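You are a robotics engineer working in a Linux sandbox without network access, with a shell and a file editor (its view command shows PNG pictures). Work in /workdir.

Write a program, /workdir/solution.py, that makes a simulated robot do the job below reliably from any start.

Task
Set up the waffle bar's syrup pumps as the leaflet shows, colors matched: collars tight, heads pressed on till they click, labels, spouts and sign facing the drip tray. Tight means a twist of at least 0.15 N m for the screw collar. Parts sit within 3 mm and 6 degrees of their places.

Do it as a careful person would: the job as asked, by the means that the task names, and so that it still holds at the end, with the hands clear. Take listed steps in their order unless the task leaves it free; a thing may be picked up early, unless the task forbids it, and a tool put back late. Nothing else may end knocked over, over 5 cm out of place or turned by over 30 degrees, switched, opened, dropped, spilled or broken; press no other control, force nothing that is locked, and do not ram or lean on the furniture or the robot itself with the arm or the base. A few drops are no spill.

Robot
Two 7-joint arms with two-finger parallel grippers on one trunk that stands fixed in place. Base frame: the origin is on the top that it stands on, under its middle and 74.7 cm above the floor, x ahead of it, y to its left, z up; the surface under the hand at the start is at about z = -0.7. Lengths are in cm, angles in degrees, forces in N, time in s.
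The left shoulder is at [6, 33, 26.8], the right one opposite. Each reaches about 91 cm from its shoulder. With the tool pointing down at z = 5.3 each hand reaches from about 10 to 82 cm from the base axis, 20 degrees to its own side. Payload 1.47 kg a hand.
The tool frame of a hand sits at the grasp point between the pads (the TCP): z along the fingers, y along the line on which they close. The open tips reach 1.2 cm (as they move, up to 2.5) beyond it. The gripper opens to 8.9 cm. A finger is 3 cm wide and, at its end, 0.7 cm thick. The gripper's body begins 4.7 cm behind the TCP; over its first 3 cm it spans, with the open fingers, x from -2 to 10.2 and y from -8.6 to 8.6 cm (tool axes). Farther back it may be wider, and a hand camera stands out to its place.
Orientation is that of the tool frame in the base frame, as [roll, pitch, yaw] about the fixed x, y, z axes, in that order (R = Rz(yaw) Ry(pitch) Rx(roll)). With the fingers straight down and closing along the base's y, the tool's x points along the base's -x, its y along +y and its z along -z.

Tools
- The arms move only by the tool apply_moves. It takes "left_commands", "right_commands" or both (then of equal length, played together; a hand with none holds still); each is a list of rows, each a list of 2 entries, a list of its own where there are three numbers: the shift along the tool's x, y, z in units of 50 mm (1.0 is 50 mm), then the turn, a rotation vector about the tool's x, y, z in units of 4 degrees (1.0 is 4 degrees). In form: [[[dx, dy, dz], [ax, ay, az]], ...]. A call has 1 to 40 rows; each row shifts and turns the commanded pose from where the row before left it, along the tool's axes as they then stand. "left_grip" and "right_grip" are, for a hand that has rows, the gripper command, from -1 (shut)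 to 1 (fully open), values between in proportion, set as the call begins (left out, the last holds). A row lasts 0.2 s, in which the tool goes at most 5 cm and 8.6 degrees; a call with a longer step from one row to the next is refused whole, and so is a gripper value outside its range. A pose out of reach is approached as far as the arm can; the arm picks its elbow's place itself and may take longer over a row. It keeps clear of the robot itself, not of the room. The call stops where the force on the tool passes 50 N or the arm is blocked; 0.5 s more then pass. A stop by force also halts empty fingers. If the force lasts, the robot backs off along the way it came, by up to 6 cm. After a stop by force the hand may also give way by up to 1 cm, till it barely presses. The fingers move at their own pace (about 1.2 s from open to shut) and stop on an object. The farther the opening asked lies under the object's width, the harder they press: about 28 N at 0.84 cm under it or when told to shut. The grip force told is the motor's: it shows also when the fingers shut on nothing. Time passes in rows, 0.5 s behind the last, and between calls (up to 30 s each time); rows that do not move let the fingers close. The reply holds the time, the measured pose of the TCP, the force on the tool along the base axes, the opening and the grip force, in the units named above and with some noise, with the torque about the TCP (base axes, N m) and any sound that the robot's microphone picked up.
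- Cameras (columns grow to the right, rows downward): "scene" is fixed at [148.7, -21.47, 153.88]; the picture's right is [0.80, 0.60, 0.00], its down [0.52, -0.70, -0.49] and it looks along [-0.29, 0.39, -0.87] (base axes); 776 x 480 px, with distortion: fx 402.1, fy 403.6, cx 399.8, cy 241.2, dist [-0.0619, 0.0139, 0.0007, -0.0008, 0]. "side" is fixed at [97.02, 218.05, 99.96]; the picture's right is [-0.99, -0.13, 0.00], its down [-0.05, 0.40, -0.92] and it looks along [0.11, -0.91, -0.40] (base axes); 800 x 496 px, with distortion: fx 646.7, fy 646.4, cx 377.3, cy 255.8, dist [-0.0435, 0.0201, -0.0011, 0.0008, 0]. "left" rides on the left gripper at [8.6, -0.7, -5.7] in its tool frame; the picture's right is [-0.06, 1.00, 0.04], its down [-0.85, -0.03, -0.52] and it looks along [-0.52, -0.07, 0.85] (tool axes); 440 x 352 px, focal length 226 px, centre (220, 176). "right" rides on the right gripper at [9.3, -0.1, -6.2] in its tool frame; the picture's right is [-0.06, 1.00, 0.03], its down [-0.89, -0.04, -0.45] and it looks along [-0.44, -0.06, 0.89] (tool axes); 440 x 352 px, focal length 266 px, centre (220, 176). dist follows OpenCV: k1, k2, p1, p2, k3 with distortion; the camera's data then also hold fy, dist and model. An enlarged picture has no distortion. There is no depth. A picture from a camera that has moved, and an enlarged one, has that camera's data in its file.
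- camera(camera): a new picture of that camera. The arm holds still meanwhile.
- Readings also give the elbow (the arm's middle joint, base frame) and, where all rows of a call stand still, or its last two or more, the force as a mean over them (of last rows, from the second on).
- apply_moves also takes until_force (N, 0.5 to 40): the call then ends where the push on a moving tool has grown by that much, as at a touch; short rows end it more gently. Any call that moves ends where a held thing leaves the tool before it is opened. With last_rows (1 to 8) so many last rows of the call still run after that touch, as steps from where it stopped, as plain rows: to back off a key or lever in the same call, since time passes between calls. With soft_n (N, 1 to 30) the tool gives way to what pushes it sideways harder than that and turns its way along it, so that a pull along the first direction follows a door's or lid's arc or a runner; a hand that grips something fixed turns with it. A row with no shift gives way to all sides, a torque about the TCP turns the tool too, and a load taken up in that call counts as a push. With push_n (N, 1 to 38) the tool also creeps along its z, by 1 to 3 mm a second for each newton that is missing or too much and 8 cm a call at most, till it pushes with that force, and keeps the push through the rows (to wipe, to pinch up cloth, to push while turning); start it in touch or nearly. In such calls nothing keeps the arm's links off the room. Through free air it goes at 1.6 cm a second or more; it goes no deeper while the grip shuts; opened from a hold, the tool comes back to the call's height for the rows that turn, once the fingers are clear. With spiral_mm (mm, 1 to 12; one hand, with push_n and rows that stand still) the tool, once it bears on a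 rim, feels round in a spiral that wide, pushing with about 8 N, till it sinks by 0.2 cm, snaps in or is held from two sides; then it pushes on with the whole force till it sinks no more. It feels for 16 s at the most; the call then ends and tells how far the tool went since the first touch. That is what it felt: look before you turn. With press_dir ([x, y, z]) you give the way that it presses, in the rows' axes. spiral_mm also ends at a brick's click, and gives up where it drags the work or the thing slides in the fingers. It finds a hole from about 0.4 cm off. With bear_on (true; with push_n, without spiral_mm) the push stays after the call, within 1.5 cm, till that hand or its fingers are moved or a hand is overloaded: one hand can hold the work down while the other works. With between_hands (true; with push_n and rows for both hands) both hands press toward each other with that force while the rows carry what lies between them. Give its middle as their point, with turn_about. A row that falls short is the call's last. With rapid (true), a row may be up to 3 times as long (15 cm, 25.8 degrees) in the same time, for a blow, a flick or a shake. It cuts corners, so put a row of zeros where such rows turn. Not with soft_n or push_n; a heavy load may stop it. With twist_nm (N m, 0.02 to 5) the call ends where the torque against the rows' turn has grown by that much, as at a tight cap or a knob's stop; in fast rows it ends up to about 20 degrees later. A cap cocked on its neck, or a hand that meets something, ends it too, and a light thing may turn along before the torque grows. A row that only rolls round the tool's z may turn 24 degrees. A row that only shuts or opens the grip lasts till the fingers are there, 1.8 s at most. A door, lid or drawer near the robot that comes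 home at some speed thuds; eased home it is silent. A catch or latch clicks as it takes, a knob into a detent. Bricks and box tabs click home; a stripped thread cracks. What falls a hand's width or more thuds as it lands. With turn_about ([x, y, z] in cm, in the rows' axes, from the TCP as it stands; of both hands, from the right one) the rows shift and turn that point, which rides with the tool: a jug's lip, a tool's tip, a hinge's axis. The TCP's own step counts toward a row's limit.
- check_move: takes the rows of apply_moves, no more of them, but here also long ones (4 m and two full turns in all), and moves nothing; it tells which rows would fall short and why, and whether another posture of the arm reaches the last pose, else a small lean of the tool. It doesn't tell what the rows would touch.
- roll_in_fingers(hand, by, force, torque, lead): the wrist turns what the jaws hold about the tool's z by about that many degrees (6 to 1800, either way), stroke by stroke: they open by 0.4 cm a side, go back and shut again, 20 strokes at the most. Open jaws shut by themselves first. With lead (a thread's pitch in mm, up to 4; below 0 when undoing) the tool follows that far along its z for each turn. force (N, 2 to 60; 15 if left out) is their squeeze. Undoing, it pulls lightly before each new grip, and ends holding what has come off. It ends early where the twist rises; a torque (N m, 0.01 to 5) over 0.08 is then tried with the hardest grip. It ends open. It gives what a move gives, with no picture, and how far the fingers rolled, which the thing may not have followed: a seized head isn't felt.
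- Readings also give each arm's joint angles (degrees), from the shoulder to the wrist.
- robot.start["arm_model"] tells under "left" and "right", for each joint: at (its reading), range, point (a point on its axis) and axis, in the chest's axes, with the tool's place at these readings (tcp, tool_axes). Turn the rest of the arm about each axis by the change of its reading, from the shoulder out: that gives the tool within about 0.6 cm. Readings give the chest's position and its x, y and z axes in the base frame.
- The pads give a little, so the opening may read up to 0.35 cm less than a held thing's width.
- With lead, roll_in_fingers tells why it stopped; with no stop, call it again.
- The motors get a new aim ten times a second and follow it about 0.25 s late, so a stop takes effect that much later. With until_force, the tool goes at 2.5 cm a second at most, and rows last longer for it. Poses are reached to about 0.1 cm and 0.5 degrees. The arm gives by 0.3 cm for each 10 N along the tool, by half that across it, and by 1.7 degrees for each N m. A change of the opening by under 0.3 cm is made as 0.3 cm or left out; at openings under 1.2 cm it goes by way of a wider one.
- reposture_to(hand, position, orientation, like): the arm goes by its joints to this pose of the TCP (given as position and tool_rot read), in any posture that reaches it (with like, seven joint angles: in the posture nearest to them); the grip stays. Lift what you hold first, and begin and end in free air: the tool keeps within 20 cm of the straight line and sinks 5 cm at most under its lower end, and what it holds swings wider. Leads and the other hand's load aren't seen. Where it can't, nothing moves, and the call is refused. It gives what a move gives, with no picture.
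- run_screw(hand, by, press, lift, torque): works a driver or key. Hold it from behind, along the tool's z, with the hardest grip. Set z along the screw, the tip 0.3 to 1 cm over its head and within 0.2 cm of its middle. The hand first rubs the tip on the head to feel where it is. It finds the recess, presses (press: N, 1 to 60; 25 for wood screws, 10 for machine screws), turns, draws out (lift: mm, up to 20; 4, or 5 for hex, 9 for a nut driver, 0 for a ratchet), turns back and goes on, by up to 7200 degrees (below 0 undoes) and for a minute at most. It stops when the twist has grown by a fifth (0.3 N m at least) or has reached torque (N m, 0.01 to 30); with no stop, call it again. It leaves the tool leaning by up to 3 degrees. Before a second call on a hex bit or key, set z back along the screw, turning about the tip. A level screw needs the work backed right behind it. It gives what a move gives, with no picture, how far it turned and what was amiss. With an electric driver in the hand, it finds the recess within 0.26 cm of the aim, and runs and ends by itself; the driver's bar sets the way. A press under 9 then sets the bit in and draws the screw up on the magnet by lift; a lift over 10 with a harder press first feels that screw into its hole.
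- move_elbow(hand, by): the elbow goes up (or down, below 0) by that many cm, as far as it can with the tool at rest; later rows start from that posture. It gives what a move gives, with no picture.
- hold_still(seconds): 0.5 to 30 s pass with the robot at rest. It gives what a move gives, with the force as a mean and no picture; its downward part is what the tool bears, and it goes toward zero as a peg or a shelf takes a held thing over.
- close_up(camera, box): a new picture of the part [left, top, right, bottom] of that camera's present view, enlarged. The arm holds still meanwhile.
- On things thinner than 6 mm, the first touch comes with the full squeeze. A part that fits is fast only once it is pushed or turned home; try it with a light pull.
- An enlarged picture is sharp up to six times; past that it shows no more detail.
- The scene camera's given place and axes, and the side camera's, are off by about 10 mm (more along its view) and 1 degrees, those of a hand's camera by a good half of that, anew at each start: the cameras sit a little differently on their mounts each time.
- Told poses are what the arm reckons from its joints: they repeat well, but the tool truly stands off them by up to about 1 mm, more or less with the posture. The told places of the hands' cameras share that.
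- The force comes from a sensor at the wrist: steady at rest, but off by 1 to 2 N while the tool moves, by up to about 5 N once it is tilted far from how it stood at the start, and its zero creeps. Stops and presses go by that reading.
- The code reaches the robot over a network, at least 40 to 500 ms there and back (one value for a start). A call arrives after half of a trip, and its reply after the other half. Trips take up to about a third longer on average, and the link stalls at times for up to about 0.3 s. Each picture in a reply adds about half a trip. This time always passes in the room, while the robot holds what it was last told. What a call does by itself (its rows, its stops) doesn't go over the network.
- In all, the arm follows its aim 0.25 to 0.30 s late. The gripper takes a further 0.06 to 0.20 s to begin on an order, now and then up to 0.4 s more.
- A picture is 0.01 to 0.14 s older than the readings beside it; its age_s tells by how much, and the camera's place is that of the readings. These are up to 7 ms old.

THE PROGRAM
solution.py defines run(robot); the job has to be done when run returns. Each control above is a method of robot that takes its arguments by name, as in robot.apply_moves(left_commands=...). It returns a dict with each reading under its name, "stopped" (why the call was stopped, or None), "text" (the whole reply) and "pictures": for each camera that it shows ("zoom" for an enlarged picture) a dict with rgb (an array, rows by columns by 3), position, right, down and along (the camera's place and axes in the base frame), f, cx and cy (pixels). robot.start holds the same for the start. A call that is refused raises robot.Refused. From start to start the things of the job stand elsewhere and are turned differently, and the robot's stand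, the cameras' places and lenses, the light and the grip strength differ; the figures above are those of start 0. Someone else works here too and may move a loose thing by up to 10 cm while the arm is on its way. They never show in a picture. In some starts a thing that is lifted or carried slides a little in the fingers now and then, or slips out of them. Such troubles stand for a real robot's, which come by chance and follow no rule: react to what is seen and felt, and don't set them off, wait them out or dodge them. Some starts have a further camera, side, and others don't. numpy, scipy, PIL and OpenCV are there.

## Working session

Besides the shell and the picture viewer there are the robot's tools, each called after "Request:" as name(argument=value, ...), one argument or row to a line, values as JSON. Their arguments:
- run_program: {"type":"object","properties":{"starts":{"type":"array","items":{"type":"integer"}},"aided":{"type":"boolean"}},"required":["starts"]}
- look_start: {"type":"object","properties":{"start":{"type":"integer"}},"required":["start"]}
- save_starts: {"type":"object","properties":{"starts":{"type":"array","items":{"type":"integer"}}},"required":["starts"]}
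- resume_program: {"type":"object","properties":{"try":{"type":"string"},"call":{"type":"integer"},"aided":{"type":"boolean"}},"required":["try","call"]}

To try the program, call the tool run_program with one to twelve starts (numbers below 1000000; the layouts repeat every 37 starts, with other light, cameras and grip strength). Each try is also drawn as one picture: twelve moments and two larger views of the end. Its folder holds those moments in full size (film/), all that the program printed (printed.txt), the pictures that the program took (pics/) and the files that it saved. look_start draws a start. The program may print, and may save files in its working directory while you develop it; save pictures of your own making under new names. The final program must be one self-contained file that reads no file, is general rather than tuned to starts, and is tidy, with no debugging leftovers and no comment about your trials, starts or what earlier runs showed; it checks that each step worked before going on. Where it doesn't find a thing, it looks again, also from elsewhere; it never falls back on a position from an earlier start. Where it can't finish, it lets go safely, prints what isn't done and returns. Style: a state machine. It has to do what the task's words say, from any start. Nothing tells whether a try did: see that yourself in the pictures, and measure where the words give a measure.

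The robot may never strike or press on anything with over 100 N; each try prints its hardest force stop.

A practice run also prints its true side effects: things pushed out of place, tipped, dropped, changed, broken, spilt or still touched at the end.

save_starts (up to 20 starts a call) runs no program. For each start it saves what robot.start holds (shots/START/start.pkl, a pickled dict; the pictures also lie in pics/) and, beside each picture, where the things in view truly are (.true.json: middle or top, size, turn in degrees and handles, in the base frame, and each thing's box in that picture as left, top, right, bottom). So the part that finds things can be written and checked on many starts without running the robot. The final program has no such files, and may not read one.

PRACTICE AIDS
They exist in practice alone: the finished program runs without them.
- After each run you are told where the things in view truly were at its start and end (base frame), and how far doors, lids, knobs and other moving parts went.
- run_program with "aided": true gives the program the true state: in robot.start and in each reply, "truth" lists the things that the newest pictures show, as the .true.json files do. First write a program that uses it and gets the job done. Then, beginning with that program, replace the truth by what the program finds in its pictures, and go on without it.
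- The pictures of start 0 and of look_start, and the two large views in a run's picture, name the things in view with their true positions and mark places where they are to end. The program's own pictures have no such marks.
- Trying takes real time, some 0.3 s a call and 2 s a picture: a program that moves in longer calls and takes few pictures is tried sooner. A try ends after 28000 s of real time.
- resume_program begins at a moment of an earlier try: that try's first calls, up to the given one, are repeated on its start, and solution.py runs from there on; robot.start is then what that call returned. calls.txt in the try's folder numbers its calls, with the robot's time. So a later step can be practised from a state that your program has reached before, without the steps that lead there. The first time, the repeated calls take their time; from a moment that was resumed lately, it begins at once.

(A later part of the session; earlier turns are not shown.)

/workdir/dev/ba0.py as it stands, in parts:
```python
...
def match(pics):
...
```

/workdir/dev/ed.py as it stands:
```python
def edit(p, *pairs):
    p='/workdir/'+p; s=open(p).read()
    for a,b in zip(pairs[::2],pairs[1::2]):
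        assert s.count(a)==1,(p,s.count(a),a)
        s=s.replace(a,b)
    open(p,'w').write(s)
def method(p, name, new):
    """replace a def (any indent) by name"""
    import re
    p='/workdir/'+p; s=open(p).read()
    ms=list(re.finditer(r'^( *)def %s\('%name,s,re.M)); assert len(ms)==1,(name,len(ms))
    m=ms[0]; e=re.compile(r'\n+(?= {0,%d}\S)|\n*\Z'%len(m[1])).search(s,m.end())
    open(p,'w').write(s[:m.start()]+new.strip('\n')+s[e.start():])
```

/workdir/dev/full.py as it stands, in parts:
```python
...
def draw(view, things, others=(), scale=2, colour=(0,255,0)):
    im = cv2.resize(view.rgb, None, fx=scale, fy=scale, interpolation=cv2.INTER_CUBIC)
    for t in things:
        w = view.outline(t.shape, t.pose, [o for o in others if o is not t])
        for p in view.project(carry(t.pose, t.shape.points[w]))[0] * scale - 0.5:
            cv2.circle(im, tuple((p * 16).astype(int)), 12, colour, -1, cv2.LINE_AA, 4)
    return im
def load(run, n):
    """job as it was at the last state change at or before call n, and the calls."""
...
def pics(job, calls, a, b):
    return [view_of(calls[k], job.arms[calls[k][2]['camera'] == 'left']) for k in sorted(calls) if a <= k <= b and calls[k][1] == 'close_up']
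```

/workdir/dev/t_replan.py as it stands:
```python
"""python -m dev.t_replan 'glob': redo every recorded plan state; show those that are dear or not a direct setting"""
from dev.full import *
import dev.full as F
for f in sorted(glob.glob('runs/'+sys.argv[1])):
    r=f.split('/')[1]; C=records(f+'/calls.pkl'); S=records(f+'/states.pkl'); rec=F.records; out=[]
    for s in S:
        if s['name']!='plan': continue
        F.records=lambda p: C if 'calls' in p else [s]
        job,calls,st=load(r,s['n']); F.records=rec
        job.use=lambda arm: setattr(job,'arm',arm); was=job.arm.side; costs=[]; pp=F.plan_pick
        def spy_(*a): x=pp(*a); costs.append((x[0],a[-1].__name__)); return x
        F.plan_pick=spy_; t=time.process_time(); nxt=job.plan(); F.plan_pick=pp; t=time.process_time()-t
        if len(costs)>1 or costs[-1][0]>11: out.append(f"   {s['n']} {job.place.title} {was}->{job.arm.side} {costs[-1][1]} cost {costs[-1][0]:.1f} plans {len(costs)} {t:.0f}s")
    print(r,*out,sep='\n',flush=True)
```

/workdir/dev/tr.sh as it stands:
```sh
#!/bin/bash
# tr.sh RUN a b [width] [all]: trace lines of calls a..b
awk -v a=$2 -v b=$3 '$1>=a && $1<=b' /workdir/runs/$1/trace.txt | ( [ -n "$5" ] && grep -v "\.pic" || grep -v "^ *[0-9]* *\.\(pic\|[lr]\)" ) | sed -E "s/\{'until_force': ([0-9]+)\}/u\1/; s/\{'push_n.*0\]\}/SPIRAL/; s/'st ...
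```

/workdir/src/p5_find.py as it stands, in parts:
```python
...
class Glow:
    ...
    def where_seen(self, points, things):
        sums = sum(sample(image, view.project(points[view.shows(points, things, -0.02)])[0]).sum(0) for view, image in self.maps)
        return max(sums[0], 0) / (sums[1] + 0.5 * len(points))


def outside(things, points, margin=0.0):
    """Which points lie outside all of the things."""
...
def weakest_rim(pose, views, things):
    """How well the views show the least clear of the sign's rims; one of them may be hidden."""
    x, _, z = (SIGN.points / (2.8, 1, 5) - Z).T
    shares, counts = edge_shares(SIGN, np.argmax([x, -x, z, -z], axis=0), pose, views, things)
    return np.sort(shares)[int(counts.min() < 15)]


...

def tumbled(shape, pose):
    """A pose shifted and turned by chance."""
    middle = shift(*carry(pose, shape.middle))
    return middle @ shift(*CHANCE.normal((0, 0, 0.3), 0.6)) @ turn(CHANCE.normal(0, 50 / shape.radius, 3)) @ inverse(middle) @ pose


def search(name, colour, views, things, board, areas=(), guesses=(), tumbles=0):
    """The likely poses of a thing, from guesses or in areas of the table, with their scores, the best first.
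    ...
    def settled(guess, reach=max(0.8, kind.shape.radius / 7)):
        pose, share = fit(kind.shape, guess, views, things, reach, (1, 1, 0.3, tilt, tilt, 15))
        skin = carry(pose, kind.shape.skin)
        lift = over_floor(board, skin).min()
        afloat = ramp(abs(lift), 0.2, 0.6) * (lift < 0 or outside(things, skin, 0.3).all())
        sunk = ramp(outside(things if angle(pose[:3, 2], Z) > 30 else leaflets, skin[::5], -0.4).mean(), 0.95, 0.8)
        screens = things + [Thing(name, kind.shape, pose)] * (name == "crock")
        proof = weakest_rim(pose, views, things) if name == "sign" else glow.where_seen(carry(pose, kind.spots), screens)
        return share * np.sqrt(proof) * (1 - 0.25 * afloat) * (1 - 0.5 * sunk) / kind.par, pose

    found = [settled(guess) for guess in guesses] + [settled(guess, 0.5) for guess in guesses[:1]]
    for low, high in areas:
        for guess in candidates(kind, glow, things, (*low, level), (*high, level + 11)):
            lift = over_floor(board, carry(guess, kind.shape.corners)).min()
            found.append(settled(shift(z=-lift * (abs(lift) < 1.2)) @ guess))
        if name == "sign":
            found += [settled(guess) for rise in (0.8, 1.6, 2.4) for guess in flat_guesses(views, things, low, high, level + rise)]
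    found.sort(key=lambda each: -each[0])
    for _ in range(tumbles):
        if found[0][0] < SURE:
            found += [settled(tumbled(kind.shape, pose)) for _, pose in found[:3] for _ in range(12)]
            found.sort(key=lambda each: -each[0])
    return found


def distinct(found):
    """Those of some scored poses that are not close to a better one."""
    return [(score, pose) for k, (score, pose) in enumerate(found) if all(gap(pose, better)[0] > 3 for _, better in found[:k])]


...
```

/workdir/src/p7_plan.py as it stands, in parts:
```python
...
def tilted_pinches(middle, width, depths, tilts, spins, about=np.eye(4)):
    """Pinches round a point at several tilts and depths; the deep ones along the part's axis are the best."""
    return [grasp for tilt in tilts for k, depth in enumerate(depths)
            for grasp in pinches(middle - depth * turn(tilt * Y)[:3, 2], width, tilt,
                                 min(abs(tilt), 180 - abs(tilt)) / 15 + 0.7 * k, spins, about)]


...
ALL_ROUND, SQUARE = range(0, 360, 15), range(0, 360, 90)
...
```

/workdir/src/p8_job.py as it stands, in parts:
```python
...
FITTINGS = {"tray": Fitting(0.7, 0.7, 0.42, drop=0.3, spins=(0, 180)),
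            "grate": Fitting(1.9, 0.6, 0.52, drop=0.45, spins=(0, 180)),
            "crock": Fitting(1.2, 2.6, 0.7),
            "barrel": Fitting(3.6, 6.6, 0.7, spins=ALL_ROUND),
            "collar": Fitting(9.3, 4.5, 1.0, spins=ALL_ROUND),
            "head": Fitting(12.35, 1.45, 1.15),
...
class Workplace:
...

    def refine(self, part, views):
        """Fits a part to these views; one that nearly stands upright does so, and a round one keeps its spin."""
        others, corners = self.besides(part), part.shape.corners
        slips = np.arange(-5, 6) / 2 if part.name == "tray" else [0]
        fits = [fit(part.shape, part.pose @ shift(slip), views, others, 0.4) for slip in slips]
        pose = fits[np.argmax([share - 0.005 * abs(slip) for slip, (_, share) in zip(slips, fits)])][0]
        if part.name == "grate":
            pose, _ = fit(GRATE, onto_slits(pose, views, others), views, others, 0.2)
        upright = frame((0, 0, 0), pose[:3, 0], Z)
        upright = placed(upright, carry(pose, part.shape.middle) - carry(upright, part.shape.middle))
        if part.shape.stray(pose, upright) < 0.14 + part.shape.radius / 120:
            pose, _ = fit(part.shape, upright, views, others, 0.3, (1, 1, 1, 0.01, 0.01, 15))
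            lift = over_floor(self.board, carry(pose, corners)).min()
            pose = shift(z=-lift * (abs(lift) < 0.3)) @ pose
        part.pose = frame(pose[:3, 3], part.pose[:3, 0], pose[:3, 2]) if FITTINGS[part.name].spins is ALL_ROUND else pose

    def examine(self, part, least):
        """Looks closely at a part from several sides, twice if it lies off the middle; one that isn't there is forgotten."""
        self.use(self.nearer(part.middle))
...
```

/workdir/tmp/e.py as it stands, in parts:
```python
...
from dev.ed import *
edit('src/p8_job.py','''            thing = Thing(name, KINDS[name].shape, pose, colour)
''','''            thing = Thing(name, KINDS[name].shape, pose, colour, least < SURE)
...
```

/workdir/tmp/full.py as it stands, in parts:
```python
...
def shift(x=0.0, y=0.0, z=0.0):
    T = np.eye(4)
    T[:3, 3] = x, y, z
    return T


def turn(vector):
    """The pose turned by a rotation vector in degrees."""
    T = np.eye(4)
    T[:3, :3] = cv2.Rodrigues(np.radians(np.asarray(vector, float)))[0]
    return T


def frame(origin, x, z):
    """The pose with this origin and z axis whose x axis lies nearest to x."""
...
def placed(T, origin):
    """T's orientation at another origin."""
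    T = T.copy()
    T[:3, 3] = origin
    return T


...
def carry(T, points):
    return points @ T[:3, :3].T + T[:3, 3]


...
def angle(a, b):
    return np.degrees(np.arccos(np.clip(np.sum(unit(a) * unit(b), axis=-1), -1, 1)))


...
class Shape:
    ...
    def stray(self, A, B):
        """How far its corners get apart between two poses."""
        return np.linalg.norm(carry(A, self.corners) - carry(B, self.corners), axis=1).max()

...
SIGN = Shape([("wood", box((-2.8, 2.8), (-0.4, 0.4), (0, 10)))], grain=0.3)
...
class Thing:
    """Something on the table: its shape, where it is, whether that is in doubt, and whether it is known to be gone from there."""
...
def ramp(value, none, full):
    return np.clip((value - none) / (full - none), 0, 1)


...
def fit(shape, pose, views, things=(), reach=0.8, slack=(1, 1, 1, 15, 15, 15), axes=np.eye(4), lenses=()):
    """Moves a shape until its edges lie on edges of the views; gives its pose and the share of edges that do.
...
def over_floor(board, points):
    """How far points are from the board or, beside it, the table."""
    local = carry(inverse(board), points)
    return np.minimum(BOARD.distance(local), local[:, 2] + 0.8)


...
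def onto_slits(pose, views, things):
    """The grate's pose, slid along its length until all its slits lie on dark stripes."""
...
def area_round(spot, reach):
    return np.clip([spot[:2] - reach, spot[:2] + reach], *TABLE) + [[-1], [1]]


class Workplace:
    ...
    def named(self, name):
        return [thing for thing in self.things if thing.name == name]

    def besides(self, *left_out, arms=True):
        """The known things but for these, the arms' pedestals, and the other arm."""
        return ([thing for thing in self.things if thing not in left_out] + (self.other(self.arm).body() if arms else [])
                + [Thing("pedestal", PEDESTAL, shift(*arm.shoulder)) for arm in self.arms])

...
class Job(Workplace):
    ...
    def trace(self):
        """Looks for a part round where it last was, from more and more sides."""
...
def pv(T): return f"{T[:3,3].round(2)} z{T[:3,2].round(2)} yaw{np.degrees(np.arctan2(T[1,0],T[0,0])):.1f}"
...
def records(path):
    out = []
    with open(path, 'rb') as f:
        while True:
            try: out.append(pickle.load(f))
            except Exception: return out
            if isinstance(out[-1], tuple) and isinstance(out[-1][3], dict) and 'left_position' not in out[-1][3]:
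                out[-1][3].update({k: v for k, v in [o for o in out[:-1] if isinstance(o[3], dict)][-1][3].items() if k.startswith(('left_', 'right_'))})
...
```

View /workdir/tmp/m.png

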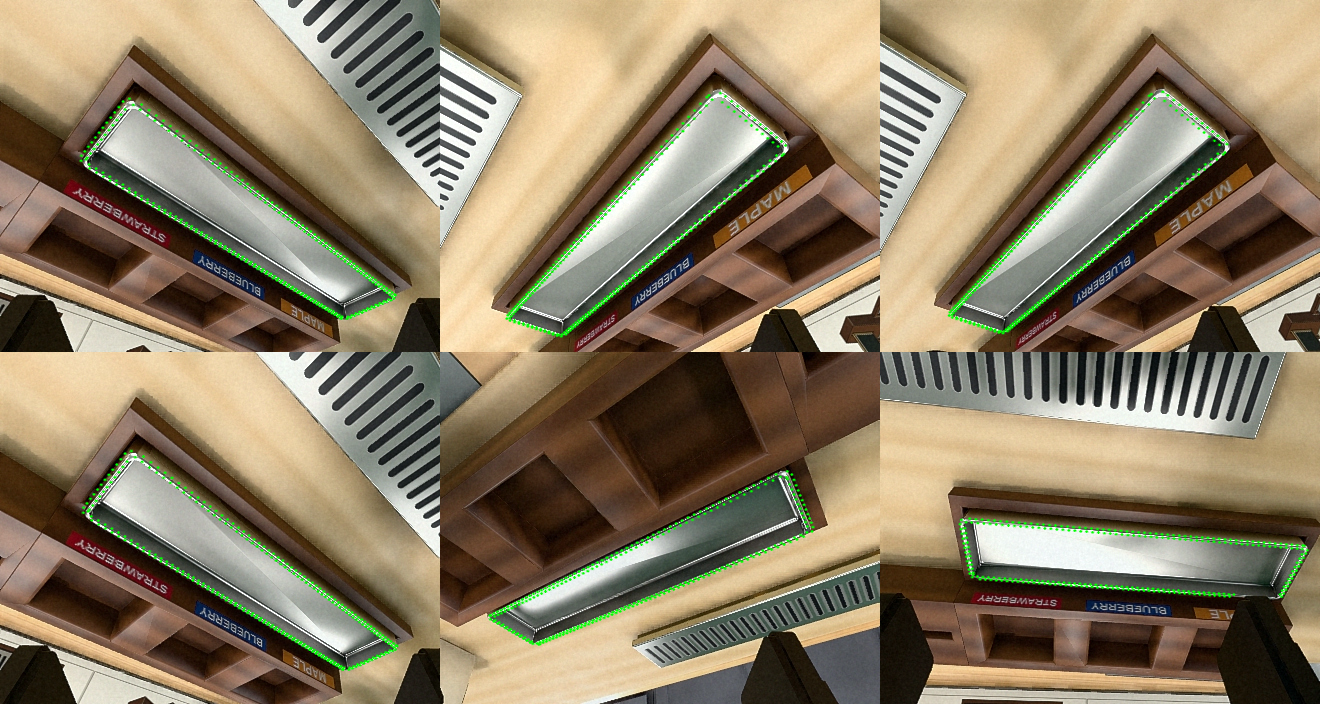

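```bash
cd /workdir && cat > dev/t_tilt.py <<'E'
"""recorded refines of tray/grate that stayed tilted: how does the level fit compare?"""
from dev.full import *
import dev.full as F, re
for f in sorted(glob.glob('runs/02[89]_*')+glob.glob('runs/03*_*'))[int(sys.argv[1])::2]:
    r=f.split('/')[1]; state=None; hits=[]
    for l in open(f+'/trace.txt'):
        m=re.match(r' *(\d+) == (\w+)',l)
        if m: state=(int(m[1]),m[2])
        m=re.match(r' *(\d+)  refine (tray|grate) \[([^\]]*)\] z\[([^\]]*)\] yaw([-\d.]+) ?(.*)',l)
        if m and state[1] in('check','locate') and 1<angle(np.array(m[4].split(),float),Z)<30: hits.append((state,m))
    if not hits: continue
    C=records(f+'/calls.pkl'); S=records(f+'/states.pkl'); rec=F.records
    for (n,name),m in hits:
        F.records=lambda p: C if 'calls' in p else [s for s in S if (s['n'],s['name'])==(n,name)]
        job,calls,st=load(r,n); F.records=rec
        V=pics(job,calls,n+1,int(m[1])); V=V[::2] if name=='check' else V[-3:]; part=job.place.part
        pose=frame(np.array(m[3].split(),float),turn(float(m[5])*Z)[:3,0],np.array(m[4].split(),float)); oth=job.besides(part,arms=False)
        pose,s=fit(part.shape,pose,V,oth,.3); up=frame((0,0,0),pose[:3,0],Z); up=placed(up,carry(pose,part.shape.middle)-carry(up,part.shape.middle))
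        p2,s2=fit(part.shape,up,V,oth,.3,(1,1,1,.01,.01,15))
        print(r,m[1],name,m[2],f'tilt {angle(pose[:3,2],Z):.1f} stray {part.shape.stray(pose,up):.2f} share {s:.2f} ratio {s2/s:.2f}',m[6],flush=True)
E
export OMP_NUM_THREADS=1; (python -m dev.t_tilt 0 > tmp/a.txt 2>&1 &); python -m dev.t_tilt 1; sleep 15; cat tmp/a.txt; grep -h "TROUBLE" runs/02[89]*/trace.txt runs/03[02]*/trace.txt | cut -c6- | sort | uniq -c | sort -rn; grep -B3 "does not sit right" runs/02[89]*/trace.txt runs/03[02]*/trace.txt | grep "refine\|misfit" | cut -c6-200
```

```text
029_start278 145 locate grate tilt 6.4 stray 0.45 share 0.64 ratio 0.76 ERR[0.04 0.08 0.19] tilt 6.3/8 yaw 93.0
032_start387 106 check tray tilt 6.6 stray 0.39 share 0.72 ratio 0.89 
032_start387 112 locate tray tilt 27.3 stray 1.41 share 0.78 ratio 0.00 
032_start394 143 check grate tilt 5.3 stray 0.56 share 0.79 ratio 0.59 
032_start394 149 locate grate tilt 5.2 stray 0.52 share 0.70 ratio 0.75 
029_start261 110 check grate tilt 1.5 stray 0.28 share 0.62 ratio 0.98 ERR[0.04 0.   0.08] tilt 1.5/0 yaw 92.0
029_start267 154 locate grate tilt 12.0 stray 2.55 share 0.55 ratio 0.46 ERR[0.05 0.02 0.22] tilt 12.0/11 yaw 9.0
031_start324 109 check grate tilt 1.8 stray 0.39 share 0.69 ratio 0.74 ERR[ 0.01 -1.91 -0.07] tilt 1.8/2 yaw -88.0
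031_start324 115 locate grate tilt 2.0 stray 0.43 share 0.72 ratio 0.70 ERR[-0.06 -0.07  0.04] tilt 2.0/2 yaw -88.0
     25 TROUBLE the part slipped out of the fingers
     16 TROUBLE the part is not where it was
     14 TROUBLE there is no way to grasp the part
      9 TROUBLE the part does not go in
      7 TROUBLE the part does not sit right
      4 TROUBLE the fingers met something
      2 TROUBLE the fingers did not get the part
      1 TROUBLE the collar does not come tight
      1 TROUBLE the caddy is not where it was
029_start261/trace.txt- 110  refine grate [48.03  7.82  2.38] z[ 0.02 -0.02  1.  ] yaw91.3 ERR[0.04 0.   0.08] tilt 1.5/0 yaw 92.0
029_start261/trace.txt- 110  misfit [0.13 0.42 1.6 ]
029_start262/trace.txt- 526  refine head [ 36.64 -14.67  12.98] z[-0.  0.  1.] yaw83.0 ERR[-0.07 -0.02 -0.07] tilt 0.0/1 yaw 84.0
029_start262/trace.txt- 526  misfit [0.13 0.08 4.99]
029_start269/trace.txt- 571  refine head [42.25  2.59 12.95] z[-0.03  0.07  1.  ] yaw95.8 ERR[ 0.   -0.02  0.04] tilt 4.5/1 yaw 95.0
029_start269/trace.txt- 571  misfit [0.13 0.22 4.6 ]
030_start310/trace.txt- 512  refine head [43.19 -4.97 13.18] z[0. 0. 1.] yaw95.2 ERR[-0.02  0.11  0.03] tilt 0.0/1 yaw 94.0
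030_start310/trace.txt- 512  misfit [0.15 0.06 8.84]
030_start321/trace.txt- 628  refine head [43.03  0.4  13.05] z[-0.03  0.1   0.99] yaw93.8 ERR[-0.01 -0.04  0.04] tilt 5.8/1 yaw 93.0
030_start321/trace.txt- 628  misfit [0.12 0.16 5.87]
032_start387/trace.txt- 106  refine tray [49.5  -7.21  0.56] z[ 0.11 -0.02  0.99] yaw-95.5 
032_start387/trace.txt- 106  misfit [0.08 0.42 6.48 0.07]
032_start394/trace.txt- 143  refine grate [49.2  -2.19  3.03] z[-0.09  0.02  1.  ] yaw-88.7 
032_start394/trace.txt- 143  misfit [1.01 1.18 5.31 1.87]
```

```bash
cd /workdir && cat > tmp/e1.py <<'E'
from dev.ed import *
method('src/p8_job.py','refine','''
    def refine(self, part, views):
        """Fits a part to these views; one that fits about as well upright stands so, and a round one keeps its spin."""
        others, shape = self.besides(part), part.shape
        slips = np.arange(-5, 6) / 2 if part.name == "tray" else [0]
        fits = [fit(shape, part.pose @ shift(slip), views, others, 0.4) for slip in slips]
        pose, share = fits[np.argmax([share - 0.005 * abs(slip) for slip, (_, share) in zip(slips, fits)])]
        if part.name == "grate":
            pose, share = fit(shape, onto_slits(pose, views, others), views, others, 0.2)
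        upright = frame((0, 0, 0), pose[:3, 0], Z)
        upright = placed(upright, carry(pose, shape.middle) - carry(upright, shape.middle))
        stray = shape.stray(pose, upright)
        upright, rival = fit(shape, upright, views, others, 0.3, (1, 1, 1, 0.01, 0.01, 15))
        if stray < (0.14 + shape.radius / 120) * (2.2 if rival > 0.85 * share else 1):
            lift = over_floor(self.board, carry(upright, shape.corners)).min()
            pose = shift(z=-lift * (abs(lift) < 0.3)) @ upright
        part.pose = frame(pose[:3, 3], part.pose[:3, 0], pose[:3, 2]) if FITTINGS[part.name].spins is ALL_ROUND else pose
''')
edit('src/p7_plan.py',"min(abs(tilt), 180 - abs(tilt)) / 15","abs((tilt + 90) % 180 - 90) / 15")
E
PYTHONPATH=. python tmp/e1.py
export OMP_NUM_THREADS=1; (python -m dev.fake 9 > tmp/a.txt 2>&1 &); python -m dev.fake 10 | tail; sleep 20; tail tmp/a.txt; cat dev/x_drop.py
```

```text
The syrup pumps are set up.
mem 252 calls 616 pics 188 real 162s cpu 161s
The syrup pumps are set up.
mem 251 calls 638 pics 194 real 162s cpu 160s

# dev stress test: opens the fingers on the way now and then
_carry = Job.carry_over
def _dropping(self):
    arm, place = self.arm, self.place
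    if not hasattr(Dev, 'rng'): Dev.rng = np.random.default_rng(int(abs(self.board[0, 3]) * 1e4)); Dev.dropped = set()
    first = place.title not in Dev.dropped; Dev.dropped.add(place.title)
    if first and Dev.rng.uniform() < dict(tray=.15, grate=.15, sign=.5, barrel=.12).get(place.name, .25):
        part = arm.held; rng = Dev.rng
        top = shift(z=max(rng.uniform(7, 11.5) - arm.height(self.obstacles(), arm.aim), 0)) @ arm.aim
        arm.line(top)
        way = unit((place.seat - part.pose)[:3, 3] * (1, 1, 0))
        goal = shift(*way * rng.uniform(0, 3) + 1.5 * Z) @ top @ turn(unit(rng.normal(size=3) * (1, 1, 0)) * rng.uniform(5, 30 if part.shape.radius < 8 else 10))
        if arm.room(self.obstacles(), goal) > 1.2: arm.line(goal)
        arm.held, part.gone = None, True
        arm.grip(min(arm.width + 1.5, OPEN))
        raise Trouble('the part slipped (DEV)')
    return _carry(self)
Job.carry_over = _dropping
```

```bash
cd /workdir && dev/tr.sh 032_start388 30 60 200 all | grep "search\|==" | cut -c1-160; dev/tr.sh 032_start388 610 700 200 all | grep "search\|==\|marked" | cut -c1-160; dev/tr.sh 032_start373 92 120 230 all | grep -v "repos\|\.pic" | cut -c1-230
```

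```text
 34 search caddy [0.82, 0.59, 0.28, 0.23] [40.38 -0.48 0.71] z[0. -0. 1.] yaw95.6 2.8s
 34 search leaflet [1.37, 0.67, 0.64, 0.62] [17.08 1.38 0.38] z[-0. -0. 1.] yaw95.3 5.5s
 34 search sign [0.72] [43.17 -31.79 1.21] z[-0. 0.01 1. ] yaw95.2 0.3s
 34 search grate [1.17, 0.88, 0.76, 0.54] [59.88 7.62 0.84] z[0.01 0. 1. ] yaw95.5 7.5s
 34 search tray [0.67, 0.6, 0.58, 0.52] [62.61 -21.21 -0.08] z[0.16 -0.03 0.99] yaw-84.5 4.4s
 34 search head red [1.36, 0.59, 0.39, 0.28] [65.32 25.46 0.73] z[-0.02 -0.03 1. ] yaw85.5 3.5s
 34 search head orange [0.94, 0.38, 0.28, 0.24] [31.75 37.3 0.83] z[-0.03 -0.03 1. ] yaw-122.4 3.6s
 34 search head blue [1.28, 0.65, 0.11] [56.02 42.72 0.86] z[-0.02 -0. 1. ] yaw-90.8 2.9s
 34 search crock red [1.62, 0.39, 0.3, 0.29] [32.79 -35.28 0.18] z[0.01 0. 1. ] yaw-87.9 4.1s
 34 search crock orange [1.3, 0.3, 0.26, 0.23] [40.08 -22.18 0.87] z[0.01 0.01 1. ] yaw-64.6 5.3s
 34 search crock blue [1.3, 0.29, 0.29, 0.28] [52.78 -32.85 0.96] z[-0. 0.01 1. ] yaw95.8 4.0s
 34 search collar [1.24, 1.17, 1.05, 0.26] [52.92 27.68 0.85] z[-0. 0.02 1. ] yaw126.9 4.2s
 34 search barrel [1.42, 1.37, 0.7, 0.62] [37.1 30.58 0.9 ] z[0. -0.01 1. ] yaw96.9 4.5s
 34 search tray [0.77, 0.67, 0.62, 0.61] [62.38 -21.42 0.09] z[0.21 0.02 0.98] yaw-84.6 6.4s
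 34 search tray [0.77, 0.67, 0.64, 0.61] [62.38 -21.41 0.09] z[0.21 0.02 0.98] yaw-84.6 39.3s
 34 == read_labels [None] left 575s
 36 == take_stock [None] left 602s
 43 search tray [0.94, 0.57, 0.55, 0.42] [62.73 -21.26 0.68] z[0.02 0. 1. ] yaw-84.5 3.7s
 49 search sign [0.88, 0.79, 0.27, 0.14] [55.65 -28.36 1.37] z[-0.56 0.75 0.35] yaw-132.0 2.3s
 55 search sign [0.65, 0.47, 0.21, 0.12] [57.54 -39.5 3.2 ] z[-0.1 0.83 0.54] yaw154.7 7.2s
 55 == choose [None] right 663s
 55 == locate [tray] right 663s
 613 search head red [1.08] [39.81 8.02 13.13] z[-0.01 0.07 1. ] yaw95.6 0.1s
 613 == choose [red head] left 2490s
 613 == locate [sign] left 2490s
 620 search sign [0.29, 0.26, 0.26, 0.13] [60.05 -37.01 1.05] z[-0.12 -0.02 0.99] yaw-174.4 5.7s
 620 == trace [sign] right 2507s
 626 search sign [0.5, 0.42, 0.32, 0.27] [36.47 -54.9 2. ] z[0.3 0.77 0.56] yaw164.8 3.3s
 632 search sign [0.36, 0.24, 0.23, 0.18] [79.38 -54.24 0.81] z[-0.86 0.32 0.39] yaw-105.9 8.4s
 638 search sign [0.16, 0.15, 0.15, 0.15] [41.15 -55.02 1.75] z[0.38 0.44 0.81] yaw-22.9 22.2s
 638 == choose [sign] right 2586s
 638 == seek [sign] right 2586s
 649 search sign [0.17, 0.17, 0.16, 0.16] [15.76 30.23 1.65] z[0.86 0.22 0.46] yaw102.0 9.3s
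 683 search sign [0.78, 0.32, 0.19, 0.14] [43.17 -31.74 1.19] z[-0. 0. 1.] yaw95.7 26.1s
 683 search sign [0.78, 0.27, 0.27, 0.22] [43.17 -31.74 1.19] z[-0. 0. 1.] yaw95.7 25.1s
 683 search sign [0.78, 0.42, 0.33, 0.33] [43.17 -31.74 1.19] z[-0. 0. 1.] yaw95.7 49.6s
 683 == take_stock [sign] left 2791s
 690 search sign [1.02, 0.21, 0.09, 0.08] [43.19 -31.66 1.17] z[-0. -0. 1.] yaw95.4 1.9s
 690 == choose [sign] right 2824s
 690 == locate [sign] right 2824s
 696 search sign [0.87, 0.18, 0.13, 0.12] [43.2 -31.68 1.17] z[-0. 0. 1.] yaw95.9 2.1s
 696 marked [43.18 -31.67 1.17] z[-0. 0. 1.] yaw-84.1 True
 696 == plan [sign] right 2837s
 696 == pick [sign] right 2837s
 92 .r apply 8 u20 [57.26, -0.89, 6.98] [-180.0, 0.0, -91.9] F [0.0, -0.3, -0.8] w 5.41 
 92 == carry_over [grate] right 562s
 93 .r apply 5 [57.27, -0.84, 15.0] [-180.0, 0.0, -91.9] F [-0.1, -0.2, -1.2] w 5.41 
 95 .r apply 16 u10 [45.03, -6.51, 7.54] [-180.0, 0.1, -91.9] F [0.2, 0.0, -1.0] w 5.41 
 96 caddy 1 share 0.74 [0.04 -0.03] 0.1 stray 0.08 
 97 hold 0.95 0.57 vs grasp [-0.04 0. 0. ] [0. 0. 0.] 
 98 .r apply 3 u5 [45.02, -6.5, 6.7] [-180.0, 0.1, -91.9] F [0.0, 0.1, -1.1] w 5.41 
 98 == insert [grate] right 582s
 99 !r apply 16 u4 [45.0, -6.5, 5.96] [179.9, 0.1, -91.9] F [0.1, 0.0, 0.4] w 5.41 {'TOUCH'}
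 99 above 0.52
 100 !r apply 4 SPIRAL [45.29, -6.63, 5.99] [-179.6, 0.1, -95.2] F [0.3, -2.6, 6.9] w 5.41 {'the right tool went since the first touch': [0.27, -0.13, 0.05]}
 100 above 0.55
 100 TROUBLE the part does not go in
 100 == recover [grate] right 618s
 101 .r apply 5 [45.11, -6.61, 14.59] [179.7, 0.0, -94.6] F [0.3, 0.1, -0.8] w 5.41 
 107 search caddy [1.68, 0.4, 0.34, 0.31] [37.04 -6.14 0.69] z[0. 0. 1.] yaw88.1 1.3s
 107 caddy 3 share 0.69 [-0. -0.] 0.0 stray 0.01 
 107 caddy 3 share 0.20 [0.01 -0.29] 1.2 stray 0.57 
 107 caddy 3 share 0.30 [0.46 0.68] 1.0 stray 1.11 
 107 caddy 3 share 0.26 [0.38 -0.18] 1.4 stray 0.90 
 107 == carry_over [grate] right 643s
 109 .r apply 16 u10 [45.02, -6.48, 7.53] [-180.0, 0.0, -91.8] F [0.1, 0.1, -0.7] w 5.41 
 110 caddy 1 share 0.71 [0.06 -0. ] 0.0 stray 0.08 
 111 hold 0.91 0.57 vs grasp [-0.04 0. 0. ] [0. 0. 0.] 
 112 .r apply 3 u5 [44.99, -6.47, 6.69] [-180.0, 0.0, -91.8] F [-0.1, -0.1, -1.0] w 5.41 
 112 == insert [grate] right 661s
 113 !r apply 16 u4 [44.99, -6.48, 5.96] [179.9, 0.0, -91.8] F [0.1, -0.3, 0.8] w 5.41 {'TOUCH'}
 113 above 0.52
 114 !r apply 4 SPIRAL [45.14, -6.69, 5.38] [179.7, 0.3, -92.0] F [-0.4, -0.1, 0.7] w 5.41 {'it sank and bears again, or is held from two sides', 'the right tool went since the first touch': [0.16, -0.22, -0.55]}
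 114 above -0.06
 115 .r apply 1 {'right_grip': 0.37} [45.4, -6.73, 5.35] [-179.9, 0.4, -92.2] F [4.5, 0.6, -2.6] w 6.04 
 116 .r apply 6 [45.19, -6.7, 10.38] [179.8, 0.3, -92.0] F [0.1, 0.1, 0.3] w 6.12 
 116 == check [grate] right 685s
 117 .r apply 2 [45.17, -6.78, 14.25] [179.8, 0.3, -92.0] F [0.1, 0.1, -0.2] w 6.12 
 118 .r apply 1 {'right_grip': 1.0} [45.16, -6.72, 14.22] [179.7, 0.3, -92.0] F [0.1, -0.2, -0.3] w 8.87 
```

```bash
cd /workdir && cat > tmp/e1.py <<'E'
from dev.ed import *
edit('src/p5_find.py',
'''def tumbled(shape, pose):''','''def overhang(skin, things, board):
    """How far the middle of a body, given by points all over it, stands out beyond what could bear it."""
    heights = over_floor(board, skin)
    borne = skin[(heights < heights.min() + 0.7) | ~outside(things, skin, 0.5)] - skin.mean(0)
    return max((borne @ turn(bearing * Z)[:3, 0]).min() for bearing in range(0, 360, 30))


def tumbled(shape, pose):''',
'''        screens = things + [Thing(name, kind.shape, pose)] * (name == "crock")
        proof = weakest_rim(pose, views, things) if name == "sign" else glow.where_seen(carry(pose, kind.spots), screens)
''','''        if name == "sign":
            proof = weakest_rim(pose, views, things) * (1 - 0.75 * ramp(overhang(skin, things, board), 1, 2))
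        else:
            proof = glow.where_seen(carry(pose, kind.spots), things + [Thing(name, kind.shape, pose)] * (name == "crock"))
''')
E
PYTHONPATH=. python tmp/e1.py
cat > dev/t_x.py <<'E'
from dev.full import *
job,calls,st=load('032_start388',40); part=job.named('sign')[0]; V=pics(job,calls,44,49)[-3:]
job.named('tray')[0].pose=shift(62.73,-21.26,.68)@turn(-84.5*Z)
for k in range(6):
    f=distinct(search('sign',None,V,job.besides(part,arms=False),job.board,[area_round(part.middle,part.shape.radius)],[part.pose],tumbles=4))
    print([(round(s,2),pv(p)) for s,p in f[:2]])
p=frame((55.65,-28.36,1.37),turn(-132*Z)[:3,0],(-.56,.75,.35)); print(search('sign',None,V,job.besides(part,arms=False),job.board,(),[p])[0][0])
cv2.imwrite('tmp/m.png',cv2.cvtColor(np.hstack([draw(v,[part,Thing('sign',SIGN,p)],scale=1) for v in V]),cv2.COLOR_RGB2BGR))
E
OMP_NUM_THREADS=1 python -m dev.t_x
cat > tmp/q.py <<'E'
import glob,re,numpy as np
for f in sorted(glob.glob('runs/02[89]_*')+glob.glob('runs/03*_*')):
    L=open(f+'/trace.txt').read().split('\n')
    i=[k for k,l in enumerate(L) if '== insert [grate]' in l][0]
    seg=[]
    for l in L[i+1:]:
        if '==' in l: break
        seg.append(l)
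    ab=[l.split()[-1] for l in seg if 'above' in l]; w=[re.search(r"first touch': (\[[^\]]*\])",l) for l in seg]; w=[m[1] for m in w if m]
    m=re.findall(r'\[([^\]]*)\]',seg[0]); P=np.array(m[0].split(','),float); yaw=m[1].split(',')[2]
    tr=[l for l in L[:i] if 'refine tray' in l][-1]; T=np.array(re.search(r'\[([^\]]*)\]',tr)[1].split(),float)
    print(f[5:],seg[0][9],yaw,ab,w,'tray-goal',(T-P)[:2].round(2))
E
python tmp/q.py
```

```text
[(np.float64(0.79), '[ 43.25 -31.64   1.15] z[-0.01 -0.    1.  ] yaw95.4'), (np.float64(0.22), '[ 51.01 -30.33   3.46] z[ 0.04  0.99 -0.13] yaw-17.3')]
[(np.float64(0.8), '[ 43.25 -31.65   1.15] z[-0.01 -0.    1.  ] yaw-84.4'), (np.float64(0.21), '[ 54.08 -30.38   2.1 ] z[-0.49  0.86  0.13] yaw48.2')]
[(np.float64(0.79), '[ 43.25 -31.64   1.15] z[-0.01 -0.    1.  ] yaw95.5'), (np.float64(0.37), '[ 56.62 -28.61   1.07] z[-0.74  0.67  0.01] yaw-132.2')]
[(np.float64(0.8), '[ 43.25 -31.64   1.15] z[-0.01 -0.    1.  ] yaw95.5'), (np.float64(0.3), '[ 50.53 -31.05   3.22] z[ 0.03  0.99 -0.1 ] yaw-20.6')]
[(np.float64(0.79), '[ 43.25 -31.64   1.15] z[-0.01 -0.    1.  ] yaw95.5'), (np.float64(0.15), '[ 55.17 -29.44   0.28] z[-0.76  0.59  0.27] yaw-131.9')]
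[(np.float64(0.78), '[ 43.26 -31.65   1.15] z[-0.01 -0.    1.  ] yaw95.7'), (np.float64(0.13), '[ 53.9  -30.13   1.59] z[-0.64  0.65  0.41] yaw-132.7')]
0.21491818278107455
028_start235 r  87.8 ['0.56', '0.04'] ['[0.05, -0.12, -0.53]'] tray-goal [-0.05  0.06]
028_start239 r  84.5 ['0.49'] [] tray-goal [0.02 0.06]
028_start241 l  -83.5 ['0.56', '-0.01'] ['[0.06, -0.01, -0.53]'] tray-goal [0.03 0.  ]
028_start246 l  89.6 ['0.54', '-0.02'] ['[0.1, 0.25, -0.53]'] tray-goal [-0.03  0.02]
028_start248 r  -92.2 ['0.62', '0.02'] ['[-0.05, -0.26, -0.61]'] tray-goal [-0.11 -0.09]
028_start251 r  -89.9 ['0.56', '0.02'] ['[0.19, -0.02, -0.53]'] tray-goal [-0.04 -0.05]
028_start252 r  93.6 ['0.45'] [] tray-goal [-0.01  0.  ]
028_start253 r  -95.6 ['0.59', '0.03'] ['[0.14, 0.04, -0.53]'] tray-goal [0.03 0.06]
028_start254 r  -91.6 ['0.11'] [] tray-goal [0.01 3.12]
028_start255 r  88.8 ['0.58', '0.0'] ['[0.09, 0.1, -0.56]'] tray-goal [-0.06  0.07]
028_start257 r  -83.8 ['0.57', '0.01'] ['[0.15, 0.07, -0.54]'] tray-goal [-0.08 -0.03]
028_start258 r  -92.7 ['0.62', '0.04'] ['[0.11, -0.22, -0.55]'] tray-goal [-0.05  0.  ]
029_start259 l  94.6 ['0.54', '-0.01'] ['[0.13, -0.23, -0.54]'] tray-goal [-0.04 -0.04]
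029_start260 r  84.1 ['0.57', '0.03'] ['[0.06, -0.24, -0.54]'] tray-goal [0.31 2.92]
029_start261 l  91.8 ['0.04'] [] tray-goal [-0.09 -0.14]
029_start262 r  87.7 ['0.53', '-0.01'] ['[0.13, -0.21, -0.52]'] tray-goal [0.   0.04]
029_start263 l  -95.9 ['0.55', '0.0'] ['[0.13, 0.23, -0.53]'] tray-goal [-0.03  0.05]
029_start264 r  88.7 ['0.55', '0.03'] ['[0.1, -0.09, -0.52]'] tray-goal [-0.05 -2.02]
029_start265 r  85.3 ['0.54', '0.0'] ['[0.15, -0.1, -0.54]'] tray-goal [-0.02  0.06]
029_start266 l  -91.4 ['0.52', '-0.02'] ['[-0.37, -0.18, -0.53]'] tray-goal [-0.14  0.06]
029_start267 l  85.8 ['0.69', '0.72'] ['[-0.36, 0.24, 0.04]'] tray-goal [0.16 0.37]
029_start268 r  84.5 ['0.51'] [] tray-goal [-0.03  0.02]
029_start269 l  -84.9 ['0.63', '0.03'] ['[0.07, -0.17, -0.58]'] tray-goal [0.01 0.18]
029_start278 l  -83.3 ['0.55', '0.08'] ['[0.08, 0.29, -0.43]'] tray-goal [-0.02 -0.05]
030_start307 l  -89.3 ['0.08'] [] tray-goal [-0.01  0.07]
030_start308 r  89.3 ['0.59', '0.05'] ['[0.11, -0.29, -0.54]'] tray-goal [ 0.01 -0.02]
030_start310 l  86.2 ['0.47'] [] tray-goal [-0.04  0.  ]
030_start311 r  -89.7 ['0.53', '-0.01'] ['[0.14, -0.11, -0.51]'] tray-goal [-0.15 -0.1 ]
030_start312 r  92.2 ['0.61', '0.01'] ['[0.15, -0.11, -0.56]'] tray-goal [-0.17 -0.15]
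030_start314 l  95.6 ['0.48'] [] tray-goal [-0.03  0.06]
030_start316 l  94.4 ['0.4'] [] tray-goal [0.02 0.05]
030_start317 r  82.9 ['0.51'] [] tray-goal [0.   0.05]
030_start318 r  89.1 ['0.56', '0.02'] ['[0.13, 0.0, -0.53]'] tray-goal [-0.07 -0.03]
030_start319 l  -88.9 ['0.64', '0.05'] ['[0.2, 0.17, -0.56]'] tray-goal [-0.01 -0.09]
030_start321 l  -87.0 ['0.55', '0.01'] ['[0.07, 0.22, -0.55]'] tray-goal [-0.08  0.  ]
030_start323 l  91.7 ['0.61', '0.02'] ['[0.21, 0.25, -0.56]'] tray-goal [ 0.01 -0.04]
031_start324 r  92.3 ['0.46'] [] tray-goal [-0.04 -0.11]
031_start330 l  88.5 ['0.58', '0.01'] ['[0.1, 0.19, -0.54]'] tray-goal [-0.11 -0.11]
031_start333 l  94.6 ['0.5'] [] tray-goal [-0.02  0.05]
031_start334 r  -95.8 ['0.6', '0.01'] ['[0.11, -0.09, -0.56]'] tray-goal [0.26 3.09]
031_start335 l  -88.1 ['0.0'] [] tray-goal [-0.15  0.09]
031_start337 l  83.9 ['0.65', '0.04'] ['[0.08, 0.2, -0.57]'] tray-goal [-0.07  0.03]
031_start338 r  89.1 ['0.61', '0.58'] ['[0.76, -0.39, 0.0]'] tray-goal [-0.05 -1.03]
031_start340 l  -91.7 ['0.59', '-0.01'] ['[0.12, -0.18, -0.57]'] tray-goal [ 0.02 -0.12]
031_start342 r  84.4 ['0.59', '0.03'] ['[0.17, 0.03, -0.54]'] tray-goal [-0.03  0.03]
031_start343 l  94.9 ['0.57', '0.0'] ['[0.11, -0.16, -0.54]'] tray-goal [-0.01  0.03]
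031_start345 r  -90.4 ['0.67', '0.04'] ['[0.05, 0.02, -0.62]'] tray-goal [0.   0.13]
031_start352 l  -83.2 ['0.14'] [] tray-goal [0.04 0.  ]
032_start372 l  91.9 ['0.14'] [] tray-goal [-0.09 -0.04]
032_start373 r  -91.9 ['0.52', '0.55'] ['[0.27, -0.13, 0.05]'] tray-goal [-0.13 -0.09]
032_start376 r  -94.7 ['0.03'] [] tray-goal [-0.02 -0.06]
032_start378 l  -93.3 ['0.49'] [] tray-goal [-0.06  0.02]
032_start383 r  87.6 ['0.54', '-0.01'] ['[0.15, 0.07, -0.52]'] tray-goal [ 0.02 -0.02]
032_start387 r  84.5 ['0.64', '0.02'] ['[0.19, -0.01, -0.59]'] tray-goal [0.09 0.05]
032_start388 l  95.6 ['0.51'] [] tray-goal [0.   0.09]
032_start390 l  -85.7 ['0.59', '0.02'] ['[0.09, -0.17, -0.55]'] tray-goal [-0.05  0.02]
032_start391 r  -96.9 ['0.54', '0.01'] ['[0.13, -0.09, -0.52]'] tray-goal [0.04 0.02]
032_start394 l  -90.5 ['0.57', '0.54'] ['[0.51, 0.65, -0.01]'] tray-goal [-0.02  0.04]
032_start396 r  87.7 ['0.62', '0.02'] ['[0.07, -0.18, -0.61]'] tray-goal [ 0.01 -0.09]
032_start404 l  -91.9 ['0.67', '0.09'] ['[0.12, -0.19, -0.59]'] tray-goal [-0.07 -0.07]
```

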